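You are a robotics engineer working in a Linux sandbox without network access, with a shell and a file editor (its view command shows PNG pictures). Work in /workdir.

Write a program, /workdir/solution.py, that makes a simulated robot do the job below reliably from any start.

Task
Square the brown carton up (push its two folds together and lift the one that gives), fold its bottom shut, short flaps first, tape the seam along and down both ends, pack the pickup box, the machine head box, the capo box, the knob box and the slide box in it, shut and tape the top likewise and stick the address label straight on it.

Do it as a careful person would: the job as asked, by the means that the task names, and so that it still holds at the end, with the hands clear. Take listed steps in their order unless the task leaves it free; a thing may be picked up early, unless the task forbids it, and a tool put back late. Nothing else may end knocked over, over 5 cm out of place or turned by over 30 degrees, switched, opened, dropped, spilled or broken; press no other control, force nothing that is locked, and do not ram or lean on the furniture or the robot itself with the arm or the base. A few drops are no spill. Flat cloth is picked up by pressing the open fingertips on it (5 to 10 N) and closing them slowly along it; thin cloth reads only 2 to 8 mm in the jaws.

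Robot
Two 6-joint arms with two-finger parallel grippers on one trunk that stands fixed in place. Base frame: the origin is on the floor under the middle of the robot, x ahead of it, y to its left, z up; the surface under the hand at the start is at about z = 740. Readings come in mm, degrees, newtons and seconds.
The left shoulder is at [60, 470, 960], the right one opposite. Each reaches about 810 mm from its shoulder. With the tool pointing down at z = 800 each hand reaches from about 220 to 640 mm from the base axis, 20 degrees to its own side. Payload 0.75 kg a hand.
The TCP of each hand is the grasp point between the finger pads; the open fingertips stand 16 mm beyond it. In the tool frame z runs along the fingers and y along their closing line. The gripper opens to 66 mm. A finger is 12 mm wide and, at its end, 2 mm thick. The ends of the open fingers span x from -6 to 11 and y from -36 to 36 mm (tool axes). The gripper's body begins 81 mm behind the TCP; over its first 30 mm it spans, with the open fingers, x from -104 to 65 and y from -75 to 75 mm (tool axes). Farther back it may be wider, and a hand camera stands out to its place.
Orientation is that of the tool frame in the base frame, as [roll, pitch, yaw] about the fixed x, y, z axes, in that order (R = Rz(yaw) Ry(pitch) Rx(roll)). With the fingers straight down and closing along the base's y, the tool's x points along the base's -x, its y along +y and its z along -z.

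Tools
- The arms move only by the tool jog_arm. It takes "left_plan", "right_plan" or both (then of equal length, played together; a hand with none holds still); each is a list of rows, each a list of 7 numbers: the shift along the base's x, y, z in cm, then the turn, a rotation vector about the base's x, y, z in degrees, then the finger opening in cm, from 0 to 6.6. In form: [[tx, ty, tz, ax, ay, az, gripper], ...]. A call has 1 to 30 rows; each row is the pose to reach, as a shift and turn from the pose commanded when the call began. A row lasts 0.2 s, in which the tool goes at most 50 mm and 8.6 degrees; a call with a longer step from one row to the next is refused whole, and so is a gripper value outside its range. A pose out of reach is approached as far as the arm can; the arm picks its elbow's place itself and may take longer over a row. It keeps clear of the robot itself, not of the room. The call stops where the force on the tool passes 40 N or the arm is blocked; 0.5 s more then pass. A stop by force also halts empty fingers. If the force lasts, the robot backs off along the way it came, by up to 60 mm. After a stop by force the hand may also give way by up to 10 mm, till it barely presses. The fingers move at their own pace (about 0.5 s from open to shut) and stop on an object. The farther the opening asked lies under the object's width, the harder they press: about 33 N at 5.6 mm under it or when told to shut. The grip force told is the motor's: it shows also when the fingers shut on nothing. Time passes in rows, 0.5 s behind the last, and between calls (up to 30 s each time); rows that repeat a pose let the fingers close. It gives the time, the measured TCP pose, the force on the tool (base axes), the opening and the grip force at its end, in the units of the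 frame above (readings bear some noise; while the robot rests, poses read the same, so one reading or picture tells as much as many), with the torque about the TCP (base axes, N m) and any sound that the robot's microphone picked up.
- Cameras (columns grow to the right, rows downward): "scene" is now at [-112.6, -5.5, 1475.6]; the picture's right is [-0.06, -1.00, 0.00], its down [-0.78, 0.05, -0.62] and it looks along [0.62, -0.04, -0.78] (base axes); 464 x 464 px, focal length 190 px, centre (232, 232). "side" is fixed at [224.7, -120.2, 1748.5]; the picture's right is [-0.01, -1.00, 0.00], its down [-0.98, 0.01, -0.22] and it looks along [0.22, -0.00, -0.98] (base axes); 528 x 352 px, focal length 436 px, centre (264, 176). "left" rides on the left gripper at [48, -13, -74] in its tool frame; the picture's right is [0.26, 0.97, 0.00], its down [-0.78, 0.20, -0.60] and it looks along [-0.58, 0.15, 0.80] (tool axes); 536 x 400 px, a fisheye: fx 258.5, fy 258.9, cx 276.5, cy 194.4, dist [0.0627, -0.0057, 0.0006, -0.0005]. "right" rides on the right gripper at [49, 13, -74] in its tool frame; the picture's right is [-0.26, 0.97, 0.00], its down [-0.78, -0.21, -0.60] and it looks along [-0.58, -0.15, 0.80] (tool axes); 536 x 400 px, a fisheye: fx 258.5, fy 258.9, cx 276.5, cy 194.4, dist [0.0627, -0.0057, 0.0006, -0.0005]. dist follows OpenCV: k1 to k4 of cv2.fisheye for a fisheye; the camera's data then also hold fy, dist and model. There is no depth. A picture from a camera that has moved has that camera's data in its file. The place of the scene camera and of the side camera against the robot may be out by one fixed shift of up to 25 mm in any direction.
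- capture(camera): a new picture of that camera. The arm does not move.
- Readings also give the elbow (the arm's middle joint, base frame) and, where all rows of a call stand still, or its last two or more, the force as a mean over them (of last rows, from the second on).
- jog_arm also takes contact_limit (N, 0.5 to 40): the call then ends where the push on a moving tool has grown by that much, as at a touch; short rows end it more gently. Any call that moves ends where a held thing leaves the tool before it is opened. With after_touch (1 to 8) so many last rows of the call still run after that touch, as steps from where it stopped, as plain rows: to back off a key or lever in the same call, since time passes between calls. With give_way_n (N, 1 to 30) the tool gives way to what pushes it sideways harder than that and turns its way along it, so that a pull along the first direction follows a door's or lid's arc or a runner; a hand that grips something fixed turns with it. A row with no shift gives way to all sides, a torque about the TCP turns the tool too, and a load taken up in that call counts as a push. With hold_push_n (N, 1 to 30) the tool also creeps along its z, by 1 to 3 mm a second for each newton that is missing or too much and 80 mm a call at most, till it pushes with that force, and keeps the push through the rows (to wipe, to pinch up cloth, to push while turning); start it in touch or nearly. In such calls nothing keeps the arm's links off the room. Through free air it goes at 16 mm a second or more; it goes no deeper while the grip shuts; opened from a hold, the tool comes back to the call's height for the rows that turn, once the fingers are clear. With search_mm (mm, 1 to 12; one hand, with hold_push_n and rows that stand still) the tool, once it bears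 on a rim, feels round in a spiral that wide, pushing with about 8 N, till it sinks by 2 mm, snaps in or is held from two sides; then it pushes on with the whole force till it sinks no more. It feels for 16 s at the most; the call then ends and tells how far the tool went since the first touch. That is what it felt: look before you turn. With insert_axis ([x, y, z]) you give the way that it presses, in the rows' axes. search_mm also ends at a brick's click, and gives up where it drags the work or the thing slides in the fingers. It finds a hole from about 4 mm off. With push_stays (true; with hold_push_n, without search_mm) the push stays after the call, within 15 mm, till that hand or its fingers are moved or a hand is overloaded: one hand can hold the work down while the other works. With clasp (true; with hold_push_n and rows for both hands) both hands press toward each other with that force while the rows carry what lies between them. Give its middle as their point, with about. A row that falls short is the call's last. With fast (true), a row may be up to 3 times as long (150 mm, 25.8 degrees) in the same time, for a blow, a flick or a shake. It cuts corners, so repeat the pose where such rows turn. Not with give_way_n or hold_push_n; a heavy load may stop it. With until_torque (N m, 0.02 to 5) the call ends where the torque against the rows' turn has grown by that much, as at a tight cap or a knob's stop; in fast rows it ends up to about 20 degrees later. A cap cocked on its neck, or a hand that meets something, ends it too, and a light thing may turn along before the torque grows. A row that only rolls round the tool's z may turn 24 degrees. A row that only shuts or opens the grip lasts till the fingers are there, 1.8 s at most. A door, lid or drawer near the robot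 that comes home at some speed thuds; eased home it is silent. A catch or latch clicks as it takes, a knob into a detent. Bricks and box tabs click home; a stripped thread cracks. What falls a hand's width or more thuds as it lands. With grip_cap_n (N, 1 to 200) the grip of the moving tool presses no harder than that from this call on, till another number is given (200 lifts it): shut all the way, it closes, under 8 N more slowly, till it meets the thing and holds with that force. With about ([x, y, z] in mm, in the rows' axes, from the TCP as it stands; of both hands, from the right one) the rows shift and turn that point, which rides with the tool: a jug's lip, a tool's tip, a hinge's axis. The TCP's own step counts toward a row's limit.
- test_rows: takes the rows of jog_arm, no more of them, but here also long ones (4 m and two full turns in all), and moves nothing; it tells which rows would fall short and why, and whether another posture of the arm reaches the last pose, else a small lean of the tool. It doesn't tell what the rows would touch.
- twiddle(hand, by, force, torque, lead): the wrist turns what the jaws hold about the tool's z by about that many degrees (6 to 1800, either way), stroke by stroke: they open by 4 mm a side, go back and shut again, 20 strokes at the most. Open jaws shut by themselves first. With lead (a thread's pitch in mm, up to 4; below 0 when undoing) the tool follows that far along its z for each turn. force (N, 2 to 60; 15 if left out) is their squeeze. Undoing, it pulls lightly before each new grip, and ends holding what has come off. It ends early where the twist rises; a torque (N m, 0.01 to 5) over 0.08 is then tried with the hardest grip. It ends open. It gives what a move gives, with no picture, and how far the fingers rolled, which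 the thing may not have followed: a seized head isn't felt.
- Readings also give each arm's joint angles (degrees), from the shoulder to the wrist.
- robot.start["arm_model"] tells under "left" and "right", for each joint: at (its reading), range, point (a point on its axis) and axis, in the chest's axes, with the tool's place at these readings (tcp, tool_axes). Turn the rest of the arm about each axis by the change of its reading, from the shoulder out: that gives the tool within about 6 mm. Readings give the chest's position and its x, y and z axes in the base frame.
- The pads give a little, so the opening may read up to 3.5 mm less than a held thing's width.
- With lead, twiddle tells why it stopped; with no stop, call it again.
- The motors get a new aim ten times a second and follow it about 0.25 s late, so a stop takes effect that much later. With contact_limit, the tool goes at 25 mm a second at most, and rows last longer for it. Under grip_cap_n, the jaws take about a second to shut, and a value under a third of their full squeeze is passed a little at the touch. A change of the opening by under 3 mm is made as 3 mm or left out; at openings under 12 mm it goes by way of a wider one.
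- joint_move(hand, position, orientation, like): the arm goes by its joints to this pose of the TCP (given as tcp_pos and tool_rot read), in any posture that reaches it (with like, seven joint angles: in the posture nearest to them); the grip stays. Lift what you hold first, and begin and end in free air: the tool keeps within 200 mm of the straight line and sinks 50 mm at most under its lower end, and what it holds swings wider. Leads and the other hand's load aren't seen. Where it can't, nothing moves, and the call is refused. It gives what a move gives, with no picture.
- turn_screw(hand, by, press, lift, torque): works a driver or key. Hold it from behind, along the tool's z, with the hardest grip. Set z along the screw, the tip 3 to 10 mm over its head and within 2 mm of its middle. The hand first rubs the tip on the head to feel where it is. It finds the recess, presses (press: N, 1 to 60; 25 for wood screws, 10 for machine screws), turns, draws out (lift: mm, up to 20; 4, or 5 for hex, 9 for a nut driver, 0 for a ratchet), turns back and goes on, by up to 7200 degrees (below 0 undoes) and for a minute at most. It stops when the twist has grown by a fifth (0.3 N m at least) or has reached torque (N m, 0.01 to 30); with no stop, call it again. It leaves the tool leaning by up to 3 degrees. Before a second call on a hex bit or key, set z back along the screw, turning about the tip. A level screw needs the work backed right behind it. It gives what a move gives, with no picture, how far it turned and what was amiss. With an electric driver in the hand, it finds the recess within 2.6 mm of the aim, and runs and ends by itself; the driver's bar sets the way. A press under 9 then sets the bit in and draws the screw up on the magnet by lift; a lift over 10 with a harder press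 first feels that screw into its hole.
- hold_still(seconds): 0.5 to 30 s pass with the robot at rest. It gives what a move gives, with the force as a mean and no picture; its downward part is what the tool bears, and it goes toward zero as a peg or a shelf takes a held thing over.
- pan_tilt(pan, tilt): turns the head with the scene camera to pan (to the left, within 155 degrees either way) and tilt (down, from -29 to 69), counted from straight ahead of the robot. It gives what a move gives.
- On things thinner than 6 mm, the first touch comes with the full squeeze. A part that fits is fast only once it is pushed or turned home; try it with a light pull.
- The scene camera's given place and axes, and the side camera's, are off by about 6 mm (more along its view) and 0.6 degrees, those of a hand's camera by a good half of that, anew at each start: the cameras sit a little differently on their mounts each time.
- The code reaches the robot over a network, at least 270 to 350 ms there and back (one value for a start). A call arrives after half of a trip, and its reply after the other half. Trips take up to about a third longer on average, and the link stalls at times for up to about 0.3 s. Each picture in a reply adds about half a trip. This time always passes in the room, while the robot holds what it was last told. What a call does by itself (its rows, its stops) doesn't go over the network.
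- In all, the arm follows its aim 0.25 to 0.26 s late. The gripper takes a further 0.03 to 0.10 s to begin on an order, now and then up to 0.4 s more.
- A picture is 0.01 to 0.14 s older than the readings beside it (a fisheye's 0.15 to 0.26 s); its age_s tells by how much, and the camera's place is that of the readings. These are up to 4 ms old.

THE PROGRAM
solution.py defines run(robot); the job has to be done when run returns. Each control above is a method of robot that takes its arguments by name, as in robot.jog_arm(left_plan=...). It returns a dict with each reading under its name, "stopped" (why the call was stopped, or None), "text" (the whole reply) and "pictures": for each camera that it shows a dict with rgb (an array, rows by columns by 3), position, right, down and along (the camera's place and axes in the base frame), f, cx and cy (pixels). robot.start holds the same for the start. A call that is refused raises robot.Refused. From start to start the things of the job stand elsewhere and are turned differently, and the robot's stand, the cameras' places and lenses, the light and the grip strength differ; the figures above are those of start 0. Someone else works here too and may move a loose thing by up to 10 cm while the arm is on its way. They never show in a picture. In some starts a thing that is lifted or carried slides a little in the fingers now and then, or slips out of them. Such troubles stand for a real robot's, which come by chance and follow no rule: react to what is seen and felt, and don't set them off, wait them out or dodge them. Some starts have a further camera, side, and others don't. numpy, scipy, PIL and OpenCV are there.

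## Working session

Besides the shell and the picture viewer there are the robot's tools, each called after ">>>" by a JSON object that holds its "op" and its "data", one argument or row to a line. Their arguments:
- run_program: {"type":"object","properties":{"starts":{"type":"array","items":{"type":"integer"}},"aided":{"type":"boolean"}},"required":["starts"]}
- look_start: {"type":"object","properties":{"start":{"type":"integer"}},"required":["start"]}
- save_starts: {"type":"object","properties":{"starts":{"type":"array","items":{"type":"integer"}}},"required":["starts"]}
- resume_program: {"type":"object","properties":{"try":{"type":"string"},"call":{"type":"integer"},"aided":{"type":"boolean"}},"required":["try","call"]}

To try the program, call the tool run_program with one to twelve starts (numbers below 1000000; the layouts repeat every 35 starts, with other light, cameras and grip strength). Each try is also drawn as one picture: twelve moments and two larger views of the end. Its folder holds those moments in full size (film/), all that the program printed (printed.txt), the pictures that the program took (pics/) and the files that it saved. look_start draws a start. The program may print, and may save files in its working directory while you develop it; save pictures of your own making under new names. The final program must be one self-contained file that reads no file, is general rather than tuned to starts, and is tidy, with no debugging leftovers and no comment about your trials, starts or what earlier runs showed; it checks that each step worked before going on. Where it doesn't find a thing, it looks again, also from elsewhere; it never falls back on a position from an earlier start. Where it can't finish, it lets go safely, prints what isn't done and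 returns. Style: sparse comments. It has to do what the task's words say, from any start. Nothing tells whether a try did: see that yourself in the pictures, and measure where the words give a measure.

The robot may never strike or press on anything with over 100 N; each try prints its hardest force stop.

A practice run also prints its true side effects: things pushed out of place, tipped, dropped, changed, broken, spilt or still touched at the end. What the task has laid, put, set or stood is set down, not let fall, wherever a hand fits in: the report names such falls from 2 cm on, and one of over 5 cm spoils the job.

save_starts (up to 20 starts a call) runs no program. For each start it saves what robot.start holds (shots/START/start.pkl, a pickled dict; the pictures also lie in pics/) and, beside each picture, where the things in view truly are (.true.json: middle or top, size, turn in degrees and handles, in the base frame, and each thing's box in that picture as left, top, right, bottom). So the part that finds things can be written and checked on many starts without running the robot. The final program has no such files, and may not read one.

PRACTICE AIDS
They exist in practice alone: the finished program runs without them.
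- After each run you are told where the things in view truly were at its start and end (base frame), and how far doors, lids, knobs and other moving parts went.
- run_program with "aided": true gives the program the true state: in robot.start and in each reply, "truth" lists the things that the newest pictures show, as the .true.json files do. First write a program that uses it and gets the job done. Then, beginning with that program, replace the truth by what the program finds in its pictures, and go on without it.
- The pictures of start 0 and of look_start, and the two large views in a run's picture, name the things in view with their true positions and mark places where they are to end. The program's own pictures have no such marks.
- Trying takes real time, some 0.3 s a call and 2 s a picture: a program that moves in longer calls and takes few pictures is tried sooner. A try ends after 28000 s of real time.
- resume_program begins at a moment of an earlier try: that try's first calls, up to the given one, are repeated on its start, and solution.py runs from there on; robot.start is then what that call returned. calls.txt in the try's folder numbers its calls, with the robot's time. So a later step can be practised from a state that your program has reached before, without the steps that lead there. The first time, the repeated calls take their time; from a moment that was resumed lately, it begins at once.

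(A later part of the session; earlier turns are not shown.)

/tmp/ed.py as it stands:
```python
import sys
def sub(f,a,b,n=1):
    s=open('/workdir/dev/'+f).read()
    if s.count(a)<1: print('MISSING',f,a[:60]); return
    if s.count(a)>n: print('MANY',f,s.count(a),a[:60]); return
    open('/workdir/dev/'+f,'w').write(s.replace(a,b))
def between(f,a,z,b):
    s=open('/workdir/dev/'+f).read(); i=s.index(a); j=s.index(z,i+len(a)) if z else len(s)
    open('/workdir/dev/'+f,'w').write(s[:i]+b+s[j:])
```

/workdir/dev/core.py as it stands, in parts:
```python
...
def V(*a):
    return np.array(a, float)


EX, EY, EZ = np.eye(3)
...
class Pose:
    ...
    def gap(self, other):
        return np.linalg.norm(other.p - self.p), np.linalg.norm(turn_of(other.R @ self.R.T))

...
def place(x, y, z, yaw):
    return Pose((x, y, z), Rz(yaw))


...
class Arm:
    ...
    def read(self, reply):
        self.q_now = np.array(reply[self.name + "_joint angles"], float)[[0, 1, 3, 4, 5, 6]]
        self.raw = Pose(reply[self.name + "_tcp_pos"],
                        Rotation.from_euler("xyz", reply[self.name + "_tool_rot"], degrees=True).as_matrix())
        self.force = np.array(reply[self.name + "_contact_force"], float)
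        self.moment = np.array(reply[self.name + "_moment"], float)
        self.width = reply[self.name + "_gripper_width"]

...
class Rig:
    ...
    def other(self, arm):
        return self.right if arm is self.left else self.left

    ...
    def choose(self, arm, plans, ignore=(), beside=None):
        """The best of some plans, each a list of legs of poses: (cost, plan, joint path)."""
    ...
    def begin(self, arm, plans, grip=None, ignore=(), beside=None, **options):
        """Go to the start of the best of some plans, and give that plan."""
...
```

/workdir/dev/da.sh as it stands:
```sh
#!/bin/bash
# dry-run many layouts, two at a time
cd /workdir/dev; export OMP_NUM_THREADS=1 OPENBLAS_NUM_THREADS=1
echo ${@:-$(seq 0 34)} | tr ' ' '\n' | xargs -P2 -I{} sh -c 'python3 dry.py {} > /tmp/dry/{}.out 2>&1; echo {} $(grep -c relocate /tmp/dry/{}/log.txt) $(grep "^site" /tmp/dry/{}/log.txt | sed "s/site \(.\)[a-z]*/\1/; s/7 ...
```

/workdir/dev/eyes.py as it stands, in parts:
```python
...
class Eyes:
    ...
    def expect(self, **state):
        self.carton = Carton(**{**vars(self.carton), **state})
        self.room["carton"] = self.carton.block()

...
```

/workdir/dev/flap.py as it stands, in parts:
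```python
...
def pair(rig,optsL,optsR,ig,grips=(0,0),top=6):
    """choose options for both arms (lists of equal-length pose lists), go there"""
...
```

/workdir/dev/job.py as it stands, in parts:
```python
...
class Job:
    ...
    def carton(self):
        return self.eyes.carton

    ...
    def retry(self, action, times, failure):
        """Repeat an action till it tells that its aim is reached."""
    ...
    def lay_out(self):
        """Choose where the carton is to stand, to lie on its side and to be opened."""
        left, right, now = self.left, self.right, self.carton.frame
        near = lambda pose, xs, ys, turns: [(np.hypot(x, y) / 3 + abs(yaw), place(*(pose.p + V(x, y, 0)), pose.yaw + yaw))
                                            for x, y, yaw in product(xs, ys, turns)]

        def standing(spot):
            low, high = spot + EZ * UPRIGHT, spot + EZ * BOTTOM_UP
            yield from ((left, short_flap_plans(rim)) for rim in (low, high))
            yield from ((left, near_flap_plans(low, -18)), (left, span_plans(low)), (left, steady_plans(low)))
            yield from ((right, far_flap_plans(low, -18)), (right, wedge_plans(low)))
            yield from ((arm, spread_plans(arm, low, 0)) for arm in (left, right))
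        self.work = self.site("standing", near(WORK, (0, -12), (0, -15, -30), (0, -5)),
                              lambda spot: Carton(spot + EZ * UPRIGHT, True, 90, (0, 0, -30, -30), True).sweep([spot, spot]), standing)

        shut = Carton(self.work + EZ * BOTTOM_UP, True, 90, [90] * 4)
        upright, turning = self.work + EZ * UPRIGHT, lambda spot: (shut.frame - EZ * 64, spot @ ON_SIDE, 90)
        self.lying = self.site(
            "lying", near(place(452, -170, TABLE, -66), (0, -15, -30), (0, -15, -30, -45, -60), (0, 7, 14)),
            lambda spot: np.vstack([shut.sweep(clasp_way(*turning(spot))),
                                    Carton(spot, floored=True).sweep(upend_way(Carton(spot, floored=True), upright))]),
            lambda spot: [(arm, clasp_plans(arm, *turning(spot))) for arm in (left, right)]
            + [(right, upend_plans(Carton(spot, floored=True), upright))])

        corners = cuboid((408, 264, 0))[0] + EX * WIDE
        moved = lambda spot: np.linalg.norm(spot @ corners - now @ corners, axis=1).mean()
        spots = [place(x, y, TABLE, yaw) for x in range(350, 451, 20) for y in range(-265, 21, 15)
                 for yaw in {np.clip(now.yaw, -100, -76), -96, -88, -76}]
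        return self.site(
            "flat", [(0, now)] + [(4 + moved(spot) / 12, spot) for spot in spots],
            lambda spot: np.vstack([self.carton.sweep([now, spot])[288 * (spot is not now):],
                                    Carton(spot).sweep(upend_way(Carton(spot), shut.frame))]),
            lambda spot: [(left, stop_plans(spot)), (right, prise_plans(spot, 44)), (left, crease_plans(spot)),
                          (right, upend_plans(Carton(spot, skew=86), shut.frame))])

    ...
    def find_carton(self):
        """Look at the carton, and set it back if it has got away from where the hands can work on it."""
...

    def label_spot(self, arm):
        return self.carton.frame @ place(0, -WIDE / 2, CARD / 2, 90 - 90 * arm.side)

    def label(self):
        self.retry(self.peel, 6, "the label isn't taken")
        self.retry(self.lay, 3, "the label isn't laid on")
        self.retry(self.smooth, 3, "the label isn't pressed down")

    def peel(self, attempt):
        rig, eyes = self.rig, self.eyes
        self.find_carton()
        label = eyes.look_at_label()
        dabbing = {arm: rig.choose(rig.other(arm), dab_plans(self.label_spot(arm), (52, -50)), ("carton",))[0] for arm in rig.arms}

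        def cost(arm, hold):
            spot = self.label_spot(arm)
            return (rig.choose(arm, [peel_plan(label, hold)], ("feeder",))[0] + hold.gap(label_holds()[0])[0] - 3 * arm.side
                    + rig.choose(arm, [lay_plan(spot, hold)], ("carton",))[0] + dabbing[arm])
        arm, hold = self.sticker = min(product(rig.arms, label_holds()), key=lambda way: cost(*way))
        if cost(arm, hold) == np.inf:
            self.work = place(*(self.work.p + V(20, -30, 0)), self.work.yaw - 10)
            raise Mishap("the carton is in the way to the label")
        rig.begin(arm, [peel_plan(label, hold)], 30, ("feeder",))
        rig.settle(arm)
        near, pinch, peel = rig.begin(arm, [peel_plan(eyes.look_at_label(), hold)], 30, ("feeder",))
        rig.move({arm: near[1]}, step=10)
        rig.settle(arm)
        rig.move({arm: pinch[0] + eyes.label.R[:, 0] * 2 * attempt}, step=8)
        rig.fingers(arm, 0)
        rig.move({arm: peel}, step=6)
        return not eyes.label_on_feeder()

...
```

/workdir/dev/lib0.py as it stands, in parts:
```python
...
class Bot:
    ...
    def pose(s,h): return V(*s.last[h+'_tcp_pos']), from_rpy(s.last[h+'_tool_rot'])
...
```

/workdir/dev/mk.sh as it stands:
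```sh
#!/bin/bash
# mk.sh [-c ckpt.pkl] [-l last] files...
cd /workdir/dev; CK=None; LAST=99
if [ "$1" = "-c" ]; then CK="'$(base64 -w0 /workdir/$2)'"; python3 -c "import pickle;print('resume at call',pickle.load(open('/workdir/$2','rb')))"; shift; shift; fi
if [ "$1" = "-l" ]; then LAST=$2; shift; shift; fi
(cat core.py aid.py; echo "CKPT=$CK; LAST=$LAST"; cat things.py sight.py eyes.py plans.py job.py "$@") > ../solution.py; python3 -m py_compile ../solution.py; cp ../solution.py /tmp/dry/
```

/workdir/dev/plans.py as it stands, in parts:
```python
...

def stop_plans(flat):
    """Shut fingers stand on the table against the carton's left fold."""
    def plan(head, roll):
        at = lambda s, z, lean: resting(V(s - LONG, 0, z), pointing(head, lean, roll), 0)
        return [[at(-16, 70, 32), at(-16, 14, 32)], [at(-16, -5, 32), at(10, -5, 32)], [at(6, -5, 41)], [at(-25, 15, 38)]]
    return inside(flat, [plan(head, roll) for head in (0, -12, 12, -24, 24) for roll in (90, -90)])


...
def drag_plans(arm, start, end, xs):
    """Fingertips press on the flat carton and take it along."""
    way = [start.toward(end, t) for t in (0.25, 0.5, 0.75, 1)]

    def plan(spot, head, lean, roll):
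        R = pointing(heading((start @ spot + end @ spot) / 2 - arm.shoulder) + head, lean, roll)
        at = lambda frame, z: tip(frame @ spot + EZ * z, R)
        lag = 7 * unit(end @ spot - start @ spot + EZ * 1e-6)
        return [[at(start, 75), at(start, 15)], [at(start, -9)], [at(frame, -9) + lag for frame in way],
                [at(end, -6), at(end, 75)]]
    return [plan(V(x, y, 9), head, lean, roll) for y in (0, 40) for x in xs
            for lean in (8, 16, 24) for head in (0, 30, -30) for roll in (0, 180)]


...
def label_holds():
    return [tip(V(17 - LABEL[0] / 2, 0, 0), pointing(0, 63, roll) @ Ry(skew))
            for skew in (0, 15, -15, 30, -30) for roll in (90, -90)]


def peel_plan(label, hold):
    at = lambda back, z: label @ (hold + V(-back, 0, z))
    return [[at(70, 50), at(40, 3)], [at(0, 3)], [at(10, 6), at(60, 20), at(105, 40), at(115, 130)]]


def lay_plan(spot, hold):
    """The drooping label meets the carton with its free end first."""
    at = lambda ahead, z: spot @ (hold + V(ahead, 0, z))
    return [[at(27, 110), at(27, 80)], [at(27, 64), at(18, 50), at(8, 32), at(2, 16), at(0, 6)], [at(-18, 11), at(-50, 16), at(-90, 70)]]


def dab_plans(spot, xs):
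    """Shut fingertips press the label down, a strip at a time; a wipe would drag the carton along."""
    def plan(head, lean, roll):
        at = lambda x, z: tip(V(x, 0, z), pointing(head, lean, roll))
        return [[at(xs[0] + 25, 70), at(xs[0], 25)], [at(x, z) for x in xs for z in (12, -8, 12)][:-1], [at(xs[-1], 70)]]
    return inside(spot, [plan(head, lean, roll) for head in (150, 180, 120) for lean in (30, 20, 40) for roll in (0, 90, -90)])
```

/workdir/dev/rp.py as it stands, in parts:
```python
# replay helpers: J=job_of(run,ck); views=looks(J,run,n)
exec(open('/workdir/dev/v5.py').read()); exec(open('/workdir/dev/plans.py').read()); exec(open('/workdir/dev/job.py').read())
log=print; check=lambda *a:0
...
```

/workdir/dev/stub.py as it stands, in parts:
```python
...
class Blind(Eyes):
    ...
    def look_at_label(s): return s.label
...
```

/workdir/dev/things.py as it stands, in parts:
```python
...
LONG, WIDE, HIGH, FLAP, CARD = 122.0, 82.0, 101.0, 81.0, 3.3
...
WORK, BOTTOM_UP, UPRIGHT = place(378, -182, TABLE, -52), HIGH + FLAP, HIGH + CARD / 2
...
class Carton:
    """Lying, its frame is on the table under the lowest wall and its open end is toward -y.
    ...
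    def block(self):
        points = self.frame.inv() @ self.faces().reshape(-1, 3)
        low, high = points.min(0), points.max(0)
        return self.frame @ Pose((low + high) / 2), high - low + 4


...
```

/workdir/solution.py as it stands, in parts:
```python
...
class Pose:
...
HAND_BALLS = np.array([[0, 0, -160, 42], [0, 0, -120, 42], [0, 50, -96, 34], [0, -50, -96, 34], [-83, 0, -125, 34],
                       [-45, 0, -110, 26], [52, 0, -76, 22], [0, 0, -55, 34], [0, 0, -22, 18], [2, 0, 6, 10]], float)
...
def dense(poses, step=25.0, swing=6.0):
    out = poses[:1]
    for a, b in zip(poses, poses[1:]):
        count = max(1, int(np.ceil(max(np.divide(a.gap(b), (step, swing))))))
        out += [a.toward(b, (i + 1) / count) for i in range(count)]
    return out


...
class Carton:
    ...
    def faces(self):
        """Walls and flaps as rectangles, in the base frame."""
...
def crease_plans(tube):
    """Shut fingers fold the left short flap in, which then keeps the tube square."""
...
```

View /workdir/v/a.png

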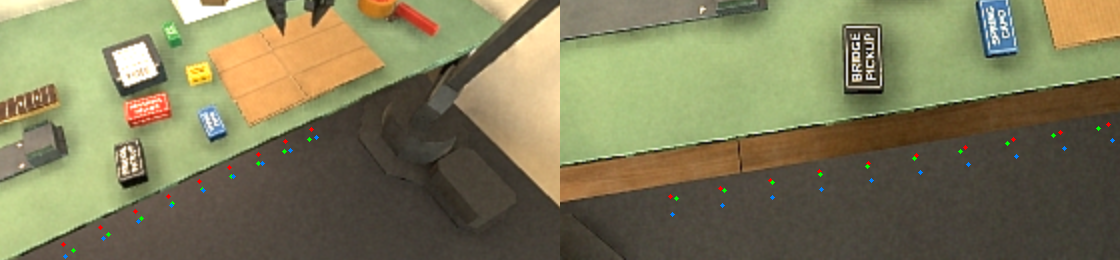

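```bash
cd /workdir/dev; cat > /tmp/e5.py <<'E'
exec(open('/tmp/ed.py').read())
between('job.py','    def label_spot(self, arm):','        rig.begin(arm, [peel_plan(label, hold)], 30','''    def label(self):
        self.retry(self.peel, 5, "the label isn't taken")
        self.retry(self.lay, 3, "the label isn't laid on")
        self.retry(self.smooth, 3, "the label isn't pressed down")

    def plan_label(self, label):
        """Which hand is to take the label and how, and where the carton must stand for that."""
        rig, ways = self.rig, []
        for cost, work in sorted(around(self.work, (0, 35), (0, -45, -75), (0, -15)), key=lambda pair: pair[0]):
            self.room["carton"] = Carton(work + EZ * UPRIGHT, True, 90, [90] * 4, True).block()
            for arm in rig.arms:
                spot = label_spot(work + EZ * UPRIGHT, arm)
                base = cost - 3 * arm.side + rig.choose(rig.other(arm), dab_plans(spot, (52, -50)), ("carton",))[0]
                ways += [(base + hold.gap(label_holds()[0])[0] + rig.choose(arm, [peel_plan(label, hold)], ("feeder",))[0]
                          + rig.choose(arm, [lay_plan(spot, hold)], ("carton",))[0], work, arm, hold) for hold in label_holds()]
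            if min(way[0] for way in ways) < cost + 40:
                break
        self.eyes.expect()
        return min(ways, key=lambda way: way[0])[1:]

    def peel(self, attempt):
        rig, eyes = self.rig, self.eyes
        self.work, *self.sticker = self.plan_label(eyes.look_at_label())
        arm, hold = self.sticker
        self.find_carton()
        label = eyes.look_at_label()
''')
import re
s=open('/workdir/dev/job.py').read().replace('self.label_spot(arm)','label_spot(self.carton.frame, arm)').replace('''        near = lambda pose, xs, ys, turns: [(np.hypot(x, y) / 3 + abs(yaw), place(*(pose.p + V(x, y, 0)), pose.yaw + yaw))
                                            for x, y, yaw in product(xs, ys, turns)]
''','').replace('near(WORK','around(WORK').replace('near(place(452','around(place(452').replace('range(-265, 21, 15)','range(-310, 21, 15)').replace('-96, -88, -76}','-104, -96, -88, -76}')
open('/workdir/dev/job.py','w').write(s)
sub('plans.py','def stop_plans','''def around(pose, xs, ys, turns):
    """Places near a pose, as (cost, pose)."""
    return [(np.hypot(x, y) / 3 + abs(yaw), place(*(pose.p + V(x, y, 0)), pose.yaw + yaw)) for x, y, yaw in product(xs, ys, turns)]


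def stop_plans''')
sub('plans.py','def peel_plan','''def label_spot(rim, arm):
    """The label's place on the near long flap, turned as a hand brings it."""
    return rim @ place(0, -WIDE / 2, CARD / 2, 90 - 90 * arm.side)


def peel_plan''')
E
python3 /tmp/e5.py; ./mk.sh stub.py; time ./da.sh 26 30 31 0 28 34
```

```text
30 9 s 15 [ 378 -182 ] -52 59 l 33 [ 452 -170 ] -66 28 f 72 [ 350 -265 ] -96 33 1 trying again: the left arm can't work at [226. -73. 896.] dry ok, clock 1248
26 13 s 16 [ 378 -182 ] -52 42 l 33 [ 422 -200 ] -59 31 f 79 [ 350 -265 ] -96 13 1 trying again: the left arm can't work at [236. -69. 896.] dry ok, clock 1336
31 12 s 16 [ 366 -182 ] -52 108 l 10 [ 452 -170 ] -66 56 f 60 [ 350 -160 ] -100 15 dry ok, clock 1372
0 11 s 16 [ 378 -182 ] -52 127 l 17 [ 452 -170 ] -66 66 f 41 [ 390 -205 ] -96 55 dry ok, clock 1323
28 7 s 17 [ 366 -182 ] -52 71 l 36 [ 452 -170 ] -66 55 f 83 [ 350 -220 ] -104 47 dry ok, clock 1227
34 10 s 16 [ 378 -182 ] -52 107 l 24 [ 452 -185 ] -66 97 f 53 [ 350 -220 ] -104 34 dry ok, clock 1327
real	2m6.412s
user	3m49.524s
sys	0m0.338s
```

```bash
cd /workdir/dev; cat > /tmp/e6.py <<'E'
exec(open('/tmp/ed.py').read())
sub('plans.py','''for y in (0, 40) for x in xs
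            for lean in (8, 16, 24) for head''','''for y in (0, 40) for x in xs
            for lean in (8, 16, 24, 33, 42) for head''')
E
python3 /tmp/e6.py; ./mk.sh stub.py; time ./da.sh 26 30
```

```text
30 9 s 15 [ 378 -182 ] -52 59 l 33 [ 452 -170 ] -66 28 f 72 [ 350 -265 ] -96 33 dry ok, clock 1268
26 13 s 16 [ 378 -182 ] -52 42 l 33 [ 422 -200 ] -59 31 f 79 [ 350 -265 ] -96 13 dry ok, clock 1406
real	0m38.141s
user	1m10.448s
sys	0m0.105s
```

>>> {"op": "run_program", "data": {
  "starts": [26,22,3],
  "aided": true
}}

```text
start 26: the program crashed; ended at 833 s after 478 calls; force stops 0; side effects: none; picture: runs/073_start26/film.png
truly, at the start (base frame, mm): pickup box middle [303.0, 52.0, 759.0], turned -8.0 degrees; brown carton inside top [365.0, -330.0, 823.0], turned -90.0 degrees; machine head box middle [420.0, -19.0, 756.0], turned -99.0 degrees; capo box middle [320.0, -138.0, 753.0], turned -2.0 degrees; knob box middle [470.0, -165.0, 754.0], turned -99.0 degrees; slide box middle [635.0, -149.0, 756.0], turned 179.0 degrees; address label middle [520.0, -30.0, 815.0], turned -90.0 degrees; machine head middle [354.0, 538.0, 765.0], turned 0.0 degrees; machine head middle [354.0, 643.0, 765.0], turned 0.0 degrees; machine head middle [298.0, 538.0, 765.0], turned 0.0 degrees; machine head middle [298.0, 643.0, 765.0], turned 0.0 degrees; brown carton left bottom flap middle [323.0, -290.0, 748.0], turned to 0.0 degrees (shut 90.0, open 0.0); brown carton front bottom flap middle [319.0, -330.0, 742.0], turned to 0.0 degrees (shut 90.0, open 0.0); brown carton left wall middle [410.0, -290.0, 748.0], turned to 2.0 degrees (shut 90.0, open 0.0); bass neck middle [568.0, 518.0, 752.0], turned -90.0 degrees; brown carton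 back bottom flap middle [319.0, -490.0, 751.0], turned to 0.0 degrees (shut 90.0, open 0.0)
truly, at the end (base frame, mm): brown carton middle [410.0, -330.0, 742.0], turned -90.0 degrees; pickup box middle [351.0, 264.0, 759.0], turned 89.0 degrees; brown carton inside top [365.0, -330.0, 823.0], turned -90.0 degrees; machine head box middle [274.0, 174.0, 756.0], turned -90.0 degrees; capo box middle [361.0, 175.0, 753.0], turned -90.0 degrees; knob box middle [348.0, 356.0, 754.0], turned -150.0 degrees; slide box middle [735.0, -142.0, 756.0], turned -177.0 degrees; address label middle [520.0, -30.0, 815.0], turned -90.0 degrees; label feeder middle [546.0, -30.0, 777.0], turned -90.0 degrees; brown carton left top flap middle [497.0, -290.0, 748.0], turned to 0.0 degrees (shut 90.0, open 0.0); brown carton front top flap middle [501.0, -330.0, 742.0], turned to 0.0 degrees (shut 90.0, open 0.0); carton leaflet middle [769.0, -410.0, 873.0], turned -90.0 degrees; brown carton left wall middle [410.0, -290.0, 748.0], turned to 2.0 degrees (shut 90.0, open 0.0); brown carton left bottom flap middle [323.0, -290.0, 748.0], turned to 0.0 degrees (shut 90.0, open 0.0); brown carton back top flap middle [501.0, -490.0, 751.0], turned to 0.0 degrees (shut 90.0, open 0.0); brown carton front bottom flap middle [319.0, -330.0, 742.0], turned to 0.0 degrees (shut 90.0, open 0.0)
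truly, parts that move: brown carton left bottom flap turns from 90 (shut) to 0 (open) degrees: 0 at the start, 0 to 0 on the way, 0 at the end; brown carton front bottom flap turns from 90 (shut) to 0 (open) degrees: 0 at the start, 0 to 0 on the way, 0 at the end; brown carton left wall turns from 90 (shut) to 0 (open) degrees: 2 at the start, 2 to 2 on the way, 2 at the end; brown carton back bottom flap turns from 90 (shut) to 0 (open) degrees: 0 at the start, 0 to 0 on the way, 0 at the end; brown carton back wall turns from 90 (shut) to 0 (open) degrees: 178 at the start, 178 to 178 on the way, 178 at the end; brown carton left top flap turns from 90 (shut) to 0 (open) degrees: 0 at the start, 0 to 0 on the way, 0 at the end; brown carton front top flap turns from 90 (shut) to 0 (open) degrees: 0 at the start, 0 to 0 on the way, 0 at the end; brown carton back top flap turns from 90 (shut) to 0 (open) degrees: 0 at the start, 0 to 0 on the way, 0 at the end
Traceback (most recent call last):
  File "solution.py", line 2335, in run
    log('=====',k,steps[k][0],'t',job.rig.reply['clock'],'call',robot.n); steps[k][1]()
                                                                          ~~~~~~~~~~~^^
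  File "solution.py", line 1876, in make_room
    self.clear()
    ~~~~~~~~~~^^
  File "solution.py", line 1810, in clear
    self.retry(step, 24, "the boxes are in the carton's way")
    ~~~~~~~~~~^^^^^^^^^^^^^^^^^^^^^^^^^^^^^^^^^^^^^^^^^^^^^^^
  File "solution.py", line 1649, in retry
    raise Trouble(failure)
<run_path>.Trouble: the boxes are in the carton's way

start 22: the program crashed; ended at 779 s after 386 calls; force stops 0; side effects: none; picture: runs/073_start22/film.png
truly, at the start (base frame, mm): pickup box middle [332.0, 221.0, 759.0], turned 83.0 degrees; brown carton inside top [390.0, -175.0, 823.0], turned -77.0 degrees; machine head box middle [437.0, 58.0, 756.0], turned -4.0 degrees; capo box middle [306.0, 29.0, 753.0], turned -17.0 degrees; knob box middle [589.0, -37.0, 754.0], turned -111.0 degrees; slide box middle [611.0, 70.0, 756.0], turned -28.0 degrees; address label middle [519.0, 185.0, 815.0], turned -96.0 degrees; machine head middle [354.0, 739.0, 765.0], turned 0.0 degrees; machine head middle [298.0, 739.0, 765.0], turned 0.0 degrees; machine head middle [354.0, 844.0, 765.0], turned 0.0 degrees; machine head middle [298.0, 844.0, 765.0], turned 0.0 degrees; bass neck middle [568.0, 719.0, 752.0], turned -90.0 degrees; brown carton front bottom flap middle [344.0, -185.0, 742.0], turned to 0.0 degrees (shut 90.0, open 0.0); brown carton left bottom flap middle [339.0, -145.0, 748.0], turned to 0.0 degrees (shut 90.0, open 0.0); brown carton back bottom flap middle [379.0, -341.0, 751.0], turned to 0.0 degrees (shut 90.0, open 0.0); brown carton left wall middle [424.0, -126.0, 748.0], turned to 2.0 degrees (shut 90.0, open 0.0)
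truly, at the end (base frame, mm): brown carton middle [344.0, -229.0, 871.0], turned -21.0 degrees; pickup box middle [332.0, 221.0, 759.0], turned 83.0 degrees; machine head box middle [405.0, 281.0, 756.0], turned 120.0 degrees; capo box middle [318.0, 325.0, 753.0], turned 0.0 degrees; knob box middle [486.0, 308.0, 754.0], turned -60.0 degrees; slide box middle [542.0, 79.0, 756.0], turned -17.0 degrees; address label middle [519.0, 185.0, 815.0], turned -96.0 degrees; brown carton left bottom flap middle [300.0, -139.0, 954.0], turned to 27.4 degrees (shut 90.0, open 0.0); brown carton left wall middle [287.0, -126.0, 871.0], turned to 66.4 degrees (shut 90.0, open 0.0); brown carton front bottom flap middle [342.0, -235.0, 962.0], turned to -9.8 degrees (shut 90.0, open 0.0); brown carton left top flap middle [287.0, -126.0, 784.0], turned to -0.0 degrees (shut 90.0, open 0.0); brown carton back bottom flap middle [457.0, -110.0, 963.0], turned to -0.1 degrees (shut 90.0, open 0.0); brown carton back wall middle [457.0, -110.0, 871.0], turned to 113.6 degrees (shut 90.0, open 0.0); brown carton front top flap middle [344.0, -228.0, 780.0], turned to 1.0 degrees (shut 90.0, open 0.0); brown carton right bottom flap middle [514.0, -213.0, 959.0], turned to -0.0 degrees (shut 90.0, open 0.0); brown carton back top flap middle [457.0, -110.0, 780.0], turned to -0.4 degrees (shut 90.0, open 0.0)
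truly, parts that move: brown carton front bottom flap turns from 90 (shut) to 0 (open) degrees: 0 at the start, -10.5 to 0.2 on the way, -9.8 at the end; brown carton left bottom flap turns from 90 (shut) to 0 (open) degrees: 0 at the start, 0 to 60.1 on the way, 27.4 at the end; brown carton back bottom flap turns from 90 (shut) to 0 (open) degrees: 0 at the start, -3.5 to 4.5 on the way, -0.1 at the end; brown carton left wall turns from 90 (shut) to 0 (open) degrees: 2 at the start, 2 to 89.9 on the way, 66.4 at the end; brown carton back wall turns from 90 (shut) to 0 (open) degrees: 178 at the start, 90.1 to 178 on the way, 113.6 at the end; brown carton left top flap turns from 90 (shut) to 0 (open) degrees: 0 at the start, 0 to 0 on the way, -0 at the end; brown carton front top flap turns from 90 (shut) to 0 (open) degrees: 0 at the start, 0 to 1.4 on the way, 1 at the end; brown carton back top flap turns from 90 (shut) to 0 (open) degrees: 0 at the start, -3.1 to 0.5 on the way, -0.4 at the end
trying again: the carton isn't to be seen
trying again: the right arm can't work at [ 494. -330.  917.]
trying again: the right arm can't work at [ 494. -330.  917.]
trying again: the right arm can't work at [ 494. -330.  917.]
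trying again: the right arm can't work at [ 494. -330.  917.]
trying again: the right arm can't work at [ 494. -330.  917.]
Traceback (most recent call last):
  File "solution.py", line 2335, in run
    log('=====',k,steps[k][0],'t',job.rig.reply['clock'],'call',robot.n); steps[k][1]()
                                                                          ~~~~~~~~~~~^^
  File "solution.py", line 2054, in fold_shut
    self.retry(step, 6, "the flaps don't stay folded")
    ~~~~~~~~~~^^^^^^^^^^^^^^^^^^^^^^^^^^^^^^^^^^^^^^^^
  File "solution.py", line 1649, in retry
    raise Trouble(failure)
<run_path>.Trouble: the flaps don't stay folded

start 3: the program crashed; ended at 666 s after 374 calls; force stops 7, the hardest at 40 N; side effects: none; picture: runs/073_start3/film.png
truly, at the start (base frame, mm): brown carton middle [428.0, -295.0, 742.0], turned -90.0 degrees; pickup box middle [332.0, 25.0, 759.0], turned -36.0 degrees; brown carton inside top [384.0, -295.0, 823.0], turned -90.0 degrees; machine head box middle [425.0, 101.0, 756.0], turned 89.0 degrees; capo box middle [350.0, -109.0, 753.0], turned -120.0 degrees; knob box middle [346.0, 160.0, 754.0], turned 94.0 degrees; slide box middle [463.0, -110.0, 756.0], turned 166.0 degrees; address label middle [527.0, 24.0, 815.0], turned -93.0 degrees; label feeder middle [553.0, 22.0, 777.0], turned -93.0 degrees; brown carton left wall middle [428.0, -255.0, 748.0], turned to 2.0 degrees (shut 90.0, open 0.0); brown carton left bottom flap middle [340.0, -256.0, 748.0], turned to 0.0 degrees (shut 90.0, open 0.0); brown carton front bottom flap middle [337.0, -296.0, 742.0], turned to 0.0 degrees (shut 90.0, open 0.0); brown carton back wall middle [429.0, -455.0, 751.0], turned to 178.0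 degrees (shut 90.0, open 0.0); brown carton back bottom flap middle [338.0, -456.0, 751.0], turned to 0.0 degrees (shut 90.0, open 0.0); brown carton left top flap middle [515.0, -254.0, 748.0], turned to 0.0 degrees (shut 90.0, open 0.0); brown carton front top flap middle [519.0, -294.0, 742.0], turned to 0.0 degrees (shut 90.0, open 0.0)
truly, at the end (base frame, mm): brown carton middle [387.0, -243.0, 742.0], turned -88.0 degrees; pickup box middle [370.0, 265.0, 759.0], turned 0.0 degrees; brown carton inside top [343.0, -245.0, 823.0], turned -88.0 degrees; machine head box middle [425.0, 101.0, 756.0], turned 89.0 degrees; capo box middle [343.0, 339.0, 753.0], turned -150.0 degrees; knob box middle [346.0, 160.0, 754.0], turned 94.0 degrees; slide box middle [434.0, 188.0, 756.0], turned 151.0 degrees; address label middle [527.0, 24.0, 815.0], turned -93.0 degrees; brown carton left wall middle [385.0, -192.0, 784.0], turned to 28.9 degrees (shut 90.0, open 0.0); brown carton left bottom flap middle [298.0, -196.0, 784.0], turned to 0.0 degrees (shut 90.0, open 0.0); brown carton left top flap middle [472.0, -189.0, 784.0], turned to 0.0 degrees (shut 90.0, open 0.0); brown carton right wall middle [395.0, -434.0, 781.0], turned to 28.9 degrees (shut 90.0, open 0.0); brown carton front bottom flap middle [296.0, -247.0, 742.0], turned to 0.2 degrees (shut 90.0, open 0.0); brown carton back wall middle [393.0, -383.0, 823.0], turned to 151.1 degrees (shut 90.0, open 0.0); brown carton right top flap middle [482.0, -430.0, 781.0], turned to -0.0 degrees (shut 90.0, open 0.0); brown carton front top flap middle [478.0, -239.0, 742.0], turned to 1.0 degrees (shut 90.0, open 0.0)
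truly, parts that move: brown carton left wall turns from 90 (shut) to 0 (open) degrees: 2 at the start, 2 to 92.2 on the way, 28.9 at the end; brown carton left bottom flap turns from 90 (shut) to 0 (open) degrees: 0 at the start, 0 to 0 on the way, 0 at the end; brown carton front bottom flap turns from 90 (shut) to 0 (open) degrees: 0 at the start, 0 to 0.2 on the way, 0.2 at the end; brown carton back wall turns from 90 (shut) to 0 (open) degrees: 178 at the start, 87.8 to 178 on the way, 151.1 at the end; brown carton back bottom flap turns from 90 (shut) to 0 (open) degrees: 0 at the start, 0 to 0 on the way, 0 at the end; brown carton left top flap turns from 90 (shut) to 0 (open) degrees: 0 at the start, 0 to 0 on the way, 0 at the end; brown carton front top flap turns from 90 (shut) to 0 (open) degrees: 0 at the start, 0 to 1 on the way, 1 at the end; brown carton back top flap turns from 90 (shut) to 0 (open) degrees: 0 at the start, 0 to 0 on the way, 0 at the end
trying again: stopped in row 9 (left hand): the force on the tool passed its limit at 40 N (the readings are from after the stop); the commanded pose is now the measured one
trying again: stopped in row 9 (left hand): the force on the tool passed its limit at 40 N (the readings are from after the stop); the commanded pose is now the measured one
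trying again: stopped in row 10 (left hand): the force on the tool passed its limit at 40 N (the readings are from after the stop); the commanded pose is now the measured one
trying again: stopped in row 9 (left hand): the force on the tool passed its limit at 40 N (the readings are from after the stop); the commanded pose is now the measured one
trying again: stopped in row 9 (left hand): the force on the tool passed its limit at 40 N (the readings are from after the stop); the commanded pose is now the measured one
trying again: stopped in row 9 (left hand): the force on the tool passed its limit at 40 N (the readings are from after the stop); the commanded pose is now the measured one
trying again: stopped in row 11 (left hand): the force on the tool passed its limit at 40 N (the readings are from after the stop); the commanded pose is now the measured one
Traceback (most recent call last):
  File "solution.py", line 2335, in run
    log('=====',k,steps[k][0],'t',job.rig.reply['clock'],'call',robot.n); steps[k][1]()
                                                                          ~~~~~~~~~~~^^
  File "solution.py", line 1908, in square
    self.retry(step, 8, "the carton doesn't square up")
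    ~~~~~~~~~~^^^^^^^^^^^^^^^^^^^^^^^^^^^^^^^^^^^^^^^^^
  File "solution.py", line 1649, in retry
    raise Trouble(failure)
<run_path>.Trouble: the carton doesn't square up
```

```bash
cd /workdir/runs; grep "see slide\|rake\|=====\|MISH\|CARRY" 073_start26/log.txt | cut -c1-130 | head -24; echo; grep -v "^begin\|box" 073_start3/log.txt | sed -n '/===== 2/,$p' | cut -c1-190 | head -22
```

```text
===== 0 find the things t 0.0 call 0
===== 1 make room t 138.1 call 53
  see slide box #61 47/3 [ 629.7 -150.6  756. ] 178 err[-5.3 -1.6  0. ] -1.2 [72. 32. 32.]
  see slide box #86 43/4 [ 628.9 -151.2  756. ] 178 err[-6.1 -2.2  0. ] -0.9 [72. 32. 32.]
  see slide box #95 69/2 [ 629.2 -150.5  756. ] 179 err[-5.8 -1.5  0. ] -0.4 [72. 32. 32.]
  see slide box #100 69/1 [ 725.2 -143.8  756. ] -179 err[-4.8 -1.8  0. ] 0.9 [72. 32. 32.]
  see slide box #105 85/3 [ 725.1 -144.2  756. ] -180 err[-4.9 -2.2  0. ] 0.1 [72. 32. 32.]
  see slide box #133 36/8 [ 724.3 -142.7  756. ] -180 err[-5.7 -0.7  0. ] 0.3 [72. 32. 32.]
  see slide box #163 33/3 [ 723.7 -144.2  756. ] -180 err[-6.3 -2.2  0. ] 0.3 [72. 32. 32.]
  see slide box #193 36/6 [ 724.5 -143.   756. ] -180 err[-5.5 -1.   0. ] 0.0 [72. 32. 32.]
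  see slide box #227 31/2 [ 723.9 -144.6  756. ] -180 err[-6.1 -2.6  0. ] 0.0 [72. 32. 32.]
rake machine head box left 0 False
  see slide box #240 34/2 [ 723.5 -144.4  756. ] -180 err[-6.5 -2.4  0. ] 0.2 [72. 32. 32.]
  see slide box #268 31/2 [ 723.6 -144.2  756. ] -179 err[-6.4 -2.2  0. ] 0.6 [72. 32. 32.]
rake slide box right 0 False
  see slide box #277 51/2 [ 723.4 -143.6  756. ] 179 err[-6.6 -1.6  0. ] -0.8 [72. 32. 32.]
  see slide box #286 85/2 [ 730.3 -143.5  756. ] 4 err[-4.7 -1.5  0. ] 0.7 [72. 32. 32.]
rake slide box right 0 False
  see slide box #290 50/0 [ 727.  -143.7  756. ] 2 err[-8.  -1.7  0. ] -0.9 [72. 32. 32.]
  see slide box #297 92/1 [ 730.2 -143.3  756. ] 4 err[-4.8 -1.3  0. ] 0.9 [72. 32. 32.]
rake slide box right 0 False
  see slide box #301 47/1 [ 727.2 -143.6  756. ] 2 err[-7.8 -1.6  0. ] -0.5 [72. 32. 32.]
  see slide box #309 95/2 [ 730.1 -144.   756. ] 3 err[-4.9 -2.   0. ] -0.1 [72. 32. 32.]
rake slide box right 0 False

===== 2 square the carton up t 390.8 call 214
  see carton #218 215/2 [ 390.7 -232.5  740. ] -86 L skew 3(None) flaps [0. 0. 0. 0.]([0.0, -0.0, 0.1, 0.0]) err[ 4.9 -0.3] -0.6
in the way [] []
  see carton #227 187/2 [ 390.2 -232.3  740. ] -86 L skew 2(2.0) flaps [ 0.  0.  0. -0.]([0.0, -0.0, 0.1, None]) err[ 4.3 -0.1] -0.5
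touch #232 l e[-2.5  6.4  5.2] F[-23.3  -6.5  10.1] w0 r e[15.7  3.7  6.1] F[16.7  3.   1.4] w66  | C[388, -237, 742] yaw-86 tilt0 btf=0 lbf=0 ltf=0 lw=2 rbf=-0 rtf=-0 
lifted #234 l e[-5.1 11.9  5.1] F[-26.1  -6.1  13.5] w0 r e[11.2  1.9  6.8] F[12.   4.7  4.7] w66  | C[390, -235, 742] yaw-88 tilt0 btf=0 lbf=0 ltf=0 lw=45.2 rbf=-0 rtf=-0 
swung #235 l e[0.1 5.1 5. ] F[ 0.7  2.8 -3.2] w0 r e[5.7 1.6 2.5] F[7.3 5.1 0.6] w66  | C[385, -244, 743] yaw-87 tilt1 btf=0 lbf=0 ltf=0 lw=92.2 rbf=-0 rtf=-0 
  see carton #243 184/4 [ 390.1 -239.5  740. ] -87 L skew 30(None) flaps [ 0.  0.  0. -0.]([0.0, -0.0, None, 0.0]) err[ 6.1 -0.8] -0.1
in the way [] []
  see carton #249 165/2 [ 389.9 -239.1  740. ] -87 L skew 30(30.0) flaps [ 0.  0.  0. -0.]([0.0, -0.0, 0.2, None]) err[ 5.9 -0.4] 0.1
STOP stopped in row 9 (left hand): the force on the tool passed its limit at 40 N (the readings are from after the stop); the commanded pose is now the measured one []
MISHAP stopped in row 9 (left hand): the force on the tool passed its limit at 40 N (the readings are from after the stop); the commanded pose is now the measured one
  see carton #264 187/3 [ 390.2 -239.4  740. ] -87 L skew 30(None) flaps [ 0.  0.  0. -0.]([0.0, -0.0, None, 0.0]) err[ 6.2 -0.7] -0.2
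in the way [] []
  see carton #272 166/2 [ 390. -239.  740.] -87 L skew 30(30.0) flaps [ 0.  0.  0. -0.]([0.0, -0.0, 0.2, None]) err[ 6.  -0.3] 0.0
STOP stopped in row 9 (left hand): the force on the tool passed its limit at 40 N (the readings are from after the stop); the commanded pose is now the measured one []
MISHAP stopped in row 9 (left hand): the force on the tool passed its limit at 40 N (the readings are from after the stop); the commanded pose is now the measured one
  see carton #284 185/4 [ 390.1 -239.6  740. ] -87 L skew 30(None) flaps [ 0.  0.  0. -0.]([0.0, -0.0, None, 0.0]) err[ 6.2 -0.9] -0.1
in the way [] []
  see carton #290 169/4 [ 389.9 -239.1  740. ] -87 L skew 30(30.0) flaps [ 0.  0.  0. -0.]([0.0, -0.0, 0.2, None]) err[ 6.  -0.4] 0.1
STOP stopped in row 10 (left hand): the force on the tool passed its limit at 40 N (the readings are from after the stop); the commanded pose is now the measured one []
MISHAP stopped in row 10 (left hand): the force on the tool passed its limit at 40 N (the readings are from after the stop); the commanded pose is now the measured one
```

```bash
cd /workdir/runs; grep -v "^begin\|box\|in the way" 073_start22/log.txt | sed -n '/===== 2/,$p' | cut -c1-200 | head -32
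```

```text
===== 2 square the carton up t 418.4 call 221
  see carton #225 297/0 [ 416.5 -120.   740. ] -88 L skew 2(2.0) flaps [ 0. -0.  0. -0.]([0.0, 0.0, None, 0.0]) err[0.6 1.4] 0.3
  see carton #235 231/1 [ 416.5 -119.7  740. ] -88 L skew 2(2.0) flaps [ 0. -0.  0. -0.]([0.0, 0.0, None, None]) err[0.6 1.8] 0.5
touch #239 l e[-4.9  6.6  3.2] F[-15.1  -5.5   8.4] w0 r e[9.4 4.7 5.6] F[9.7 2.5 3.9] w66  | C[415, -123, 742] yaw-89 tilt0 btf=0 lbf=0 ltf=0 lw=2 rbf=0 rtf=-0 
lifted #241 l e[-7.8 10.8  3.4] F[-19.6  -4.2  13.6] w0 r e[6.3 4.1 2.8] F[ 6.   0.7 -0.8] w66  | C[410, -120, 742] yaw-93 tilt0 btf=-0 lbf=0 ltf=0 lw=43.9 rbf=0 rtf=-0 
swung #242 l e[-1.9  6.1  3.7] F[ 1.2  2.7 -3.2] w0 r e[1.7 2.2 1.6] F[ 1.7 -0.7 -2.2] w66  | C[403, -123, 743] yaw-94 tilt1 btf=-0 lbf=0 ltf=0 lw=89.9 rbf=0 rtf=1.1 
  see carton #250 282/2 [ 406.6 -122.9  740. ] -92 L skew 29(28.1) flaps [ 0.  0.  0. -0.]([0.0, 0.0, None, 0.0]) err[0.6 0.6] 0.5
  see carton #257 209/2 [ 407.7 -122.3  740. ] -91 L skew 28(28.1) flaps [ 0. -0.  0. -0.]([0.0, 0.0, 0.2, None]) err[1.7 1.2] 0.5
cradled #262 l e[-4.2  6.7  3.1] F[-3.2  1.2  5.5] w0 r e[-2.1  4.6 17. ] F[ 5.  -3.6 20.7] w46  | C[408, -125, 743] yaw-91 tilt0 btf=-0 lbf=0 ltf=0 lw=89.7 rbf=0 rtf=1.1 
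  see carton #272 198/9 [ 408.4 -123.3  740. ] -91 L skew 90(89.7) flaps [ 1.  0. -1. -1.]([0.0, 0.0, None, 0.0]) err[0.5 0.5] -0.2
creased #275 l e[-4.6 -3.8 -8.5] F[-16.4 -11.4   3.3] w0 r e[ 7.3 14.4 16.1] F[10.7  2.9 21.2] w48  | C[440, -132, 742] yaw-103 tilt0 bbf=4.5 btf=-0 fbf=-0 lbf=60.1 lw=87.2 rbf=0 rtf=1 
STOP stopped in row 4 (right hand): the held thing left the tool; the commanded pose is now the measured one []
  see carton #286 237/12 [ 425.3 -123.2  740. ] -98 L skew 79(79.1) flaps [50.  0. -3. -2.]([31.6, 0.0, None, 0.7])
CHECKPOINT 3 286
===== 3 stand it bottom up t 557.9 call 286
  see carton #290 240/12 [ 425.1 -123.1  740. ] -99 L skew 79(79.1) flaps [49.  0. -3. -2.]([31.6, 0.0, None, 0.7])
upended #296 r e[0.9 1.1 2. ] F[-2.5  1.7  1.8] w3  | C[309, -219, 872] yaw-52 tilt87 bbf=-2.4 btf=-0 fbf=-4.4 lbf=31.2 lw=78.5 rbf=0 
  see carton #304 146/4 [ 379.6 -181.1  922. ] -52 S skew 79(78.4) flaps [33.  0. -4. -1.]([31.1, 0.0, -4.4, 0.2]) err[-1.5  0.7] 0.3
CHECKPOINT 4 304
===== 4 fold the bottom shut t 593.9 call 304
  see carton #308 147/3 [ 379.6 -181.1  922. ] -52 S skew 79(78.4) flaps [33.  0. -4. -1.]([31.1, 0.0, -4.4, 0.2]) err[-1.5  0.7] 0.3
short flaps #315 l e[ 4.4 -0.5 14.7] F[-7.9  1.6  9.3] w66 r e[8.1 1.5 9.2] F[ 9.5  1.8 13.9] w64  | C[321, -246, 873] yaw-53 tilt90 bbf=0.2 fbf=-7.2 lbf=36.2 ltf=0 lw=76.7 rbf=0 
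wedge #316 l e[ 1.5 -4.4 10.5] F[-18.2  -0.3   8.1] w64 r e[30.7  4.8 19.4] F[18.2  2.8 19.1] w61  | C[329, -259, 884] yaw-49 tilt91 bbf=-2.8 btf=-2.8 lbf=57.2 ltf=0 lw=84 rbf=0 
    alt 0.147 0.37 0.29
    alt 0.044 0.34 0.37
  see carton #322 52/87 [ 391.3 -204.1  922. ] -47 S skew 83(81.6) flaps [102.  -5.   3.   7.]([31.4, 0.0, -2.5, -1.2]) err[  7.3 -11.1] 2.1
MISHAP the carton isn't to be seen
    alt 0.181 0.91 0.73
  see carton #330 161/14 [ 394.4 -188.7  922. ] -42 S skew 78(77.1) flaps [86.  0. -4.  1.]([27.4, -0.0, -4.2, -0.1]) err[-0.6  1. ] 0.3
clasp1 #336 l e[-0.8 -0.5 -0.4] F[-7.1  3.5  1.2] w0 r e[1.2 1.5 1.3] F[8.  5.4 0.2] w0  | C[351, -237, 871] yaw-19 tilt90 fbf=-10.5 lbf=28.3 ltf=-0 lw=66 rbf=-0 rtf=1 
clasp2 #337 l e[1.4 1.2 2.8] F[ 4.  -2.7 -2. ] w0 r e[0.4 1.5 0.7] F[ 3.6  3.8 -1.7] w0  | C[343, -228, 871] yaw-21 tilt90 bbf=-0.1 fbf=-10 lbf=27.6 ltf=-0 lw=66.3 rbf=-0 rtf=1 
clasp3 #338 l e[2.1 2.8 0.9] F[ 0.3 -0.6  1.3] w0 r e[-0.9  0.2 -1.1] F[-1.8 -0.   1.5] w0  | C[343, -228, 871] yaw-21 tilt90 fbf=-9.9 ftf=1 lbf=27.5 ltf=-0 lw=66.3 rbf=-0 rtf=1 
```

```bash
cd /workdir/runs; for f in 0[5-7]*/log.txt; do grep -B1 -A3 "^creased" $f | grep "^begin left\|^creased\|see carton" | head -3 | cut -c1-170 | sed "s/^/${f%%/*} /"; done | tail -24
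```

```text
060_start20 begin left 0.0 [0] 32 [ 58.7  14.4 137.3  33.7 -42.3 -14.8]
060_start20 creased t226 l e[ 2.1 -5.1 -5.3] F[-5.6 -7.   2.6] w0 r e[ 0.1  9.5 17.8] F[ 3.4  1.6 17.5] w46  | C[473, -75, 742] yaw-100 tilt0 bbf=0 btf=0 fbf=0 lbf=76.1 lw=87.5 rbf=0
060_start20 begin left 1.8 [0] 20 [ 30.6  -0.9  99.7  41.   65.1 -66.7]
062_start20 begin left 0.1 [0] 32 [ 56.8  13.9 138.2  29.6 -42.  -12.7]
062_start20 creased t347 l e[ 4.1 -7.  -7.3] F[-2.9 -7.4  1.8] w0 r e[-1.1  6.  17.8] F[ 2.6  0.1 20.2] w46  | C[459, -69, 742] yaw-95 tilt0 bbf=-0 fbf=0.3 lbf=94.7 lw=88.3 rbf=0 rtf
062_start20 begin left 1.8 [0] 20 [ 30.6  -0.9  99.7  41.   65.1 -66.7]
072_start20 begin left 0.1 [0] 32 [ 61.5  13.  139.8  35.7 -44.2 -15.4]
072_start20 creased #267 l e[ 2.6 -6.5 -3.7] F[-4.7 -7.5  2.8] w0 r e[-1.1  6.9 16.3] F[ 2.4  0.4 18.3] w46  | C[443, -70, 742] yaw-96 tilt0 bbf=-0.1 btf=0.2 fbf=0.5 lbf=90.4 lw=89.5
072_start20 begin left 1.8 [0] 20 [ 30.4  -1.5 100.1  40.9  64.8 -67.1]
073_start22 begin left 0.6 [6] 48 [ 63.9  15.6 135.4  21.9 -41.9  81.5]
073_start22 creased #275 l e[-4.6 -3.8 -8.5] F[-16.4 -11.4   3.3] w0 r e[ 7.3 14.4 16.1] F[10.7  2.9 21.2] w48  | C[440, -132, 742] yaw-103 tilt0 bbf=4.5 btf=-0 fbf=-0 lbf=60.1 lw=87
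073_start22 begin left 2.4 [0] 20 [ 31.8  -1.8 100.4  40.4  62.7 -65.3]
```

```bash
cd /workdir/dev; export OMP_NUM_THREADS=1; cat > /tmp/cr.py <<'E'
import runpy,numpy as np
G=runpy.run_path('/tmp/dry/solution.py')['run'].__globals__; globals().update(G)
F=Carton(Pose()).faces(); F=np.delete(F,[1],0)
u,v=np.meshgrid(np.linspace(0,1,30),np.linspace(0,1,20))
P=np.vstack([f[0]+u.reshape(-1,1)*(f[1]-f[0])+v.reshape(-1,1)*(f[3]-f[0]) for f in F]); T=cKDTree(P)
keys=[(l,h,r) for l in (68,60,54) for h in (55,42,65,30) for r in (0,90,-90,180)]
for k,p in zip(keys,crease_plans(Pose())):
    d=np.array([T.query(q@HAND_BALLS[:,:3])[0]-HAND_BALLS[:,3] for q in dense(p[1])]).min(0)
    if k[0]>54 and k[2]!=180: print(k,np.round(d[2:9]).astype(int), end=';' if k[2]!=-90 else '\n')
E
python3 /tmp/cr.py; grep -n "def explain" -A1 aid.py | head -1; ls ../runs/073_start22/
```

```text
(68, 55, 0) [ 27  10  11 -18  43   3  15];(68, 55, 90) [-30  44  25  15  23   3  15];(68, 55, -90) [ 44 -30  64  39  28   3  15]
(68, 42, 0) [27  9 17 -2 35 -9  8];(68, 42, 90) [-21  40  21  14  24  -9   8];(68, 42, -90) [ 40 -21  66  44  29  -9   8]
(68, 65, 0) [ 24  10  11 -21  43  13  21];(68, 65, 90) [-30  40  25  17  26  13  21];(68, 65, -90) [ 40 -30  52  29  29  13  21]
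(68, 30, 0) [ 26  12  23  10  29 -20   3];(68, 30, 90) [-10  35  18  22  23 -20   3];(68, 30, -90) [ 35 -10  66  45  28 -20   3]
(60, 55, 0) [21 -5 23 -9 46  1 15];(60, 55, 90) [-20  42  12  -1  18   1  15];(60, 55, -90) [ 42 -20  55  28  17   1  15]
(60, 42, 0) [ 21  -5  24  -4  36 -12   9];(60, 42, 90) [-19  39   8  -4  19 -12   9];(60, 42, -90) [ 39 -19  59  37  17 -12   9]
(60, 65, 0) [12 -5 23 -9 54 10 21];(60, 65, 90) [-20  39  10   0  20  10  21];(60, 65, -90) [ 39 -20  44  17  17  10  21]
(60, 30, 0) [ 20  -4  27   4  30 -23   5];(60, 30, 90) [-15  34   2   5  18 -23   5];(60, 30, -90) [ 34 -15  58  37  17 -23   5]
94:def explain(rig,arm,plans,ignore=(),beside=None):
calls.txt
ck_1.pkl
ck_2.pkl
ck_3.pkl
ck_4.pkl
film
film.png
log.txt
looks.pkl
pics
printed.txt
solution.py
```

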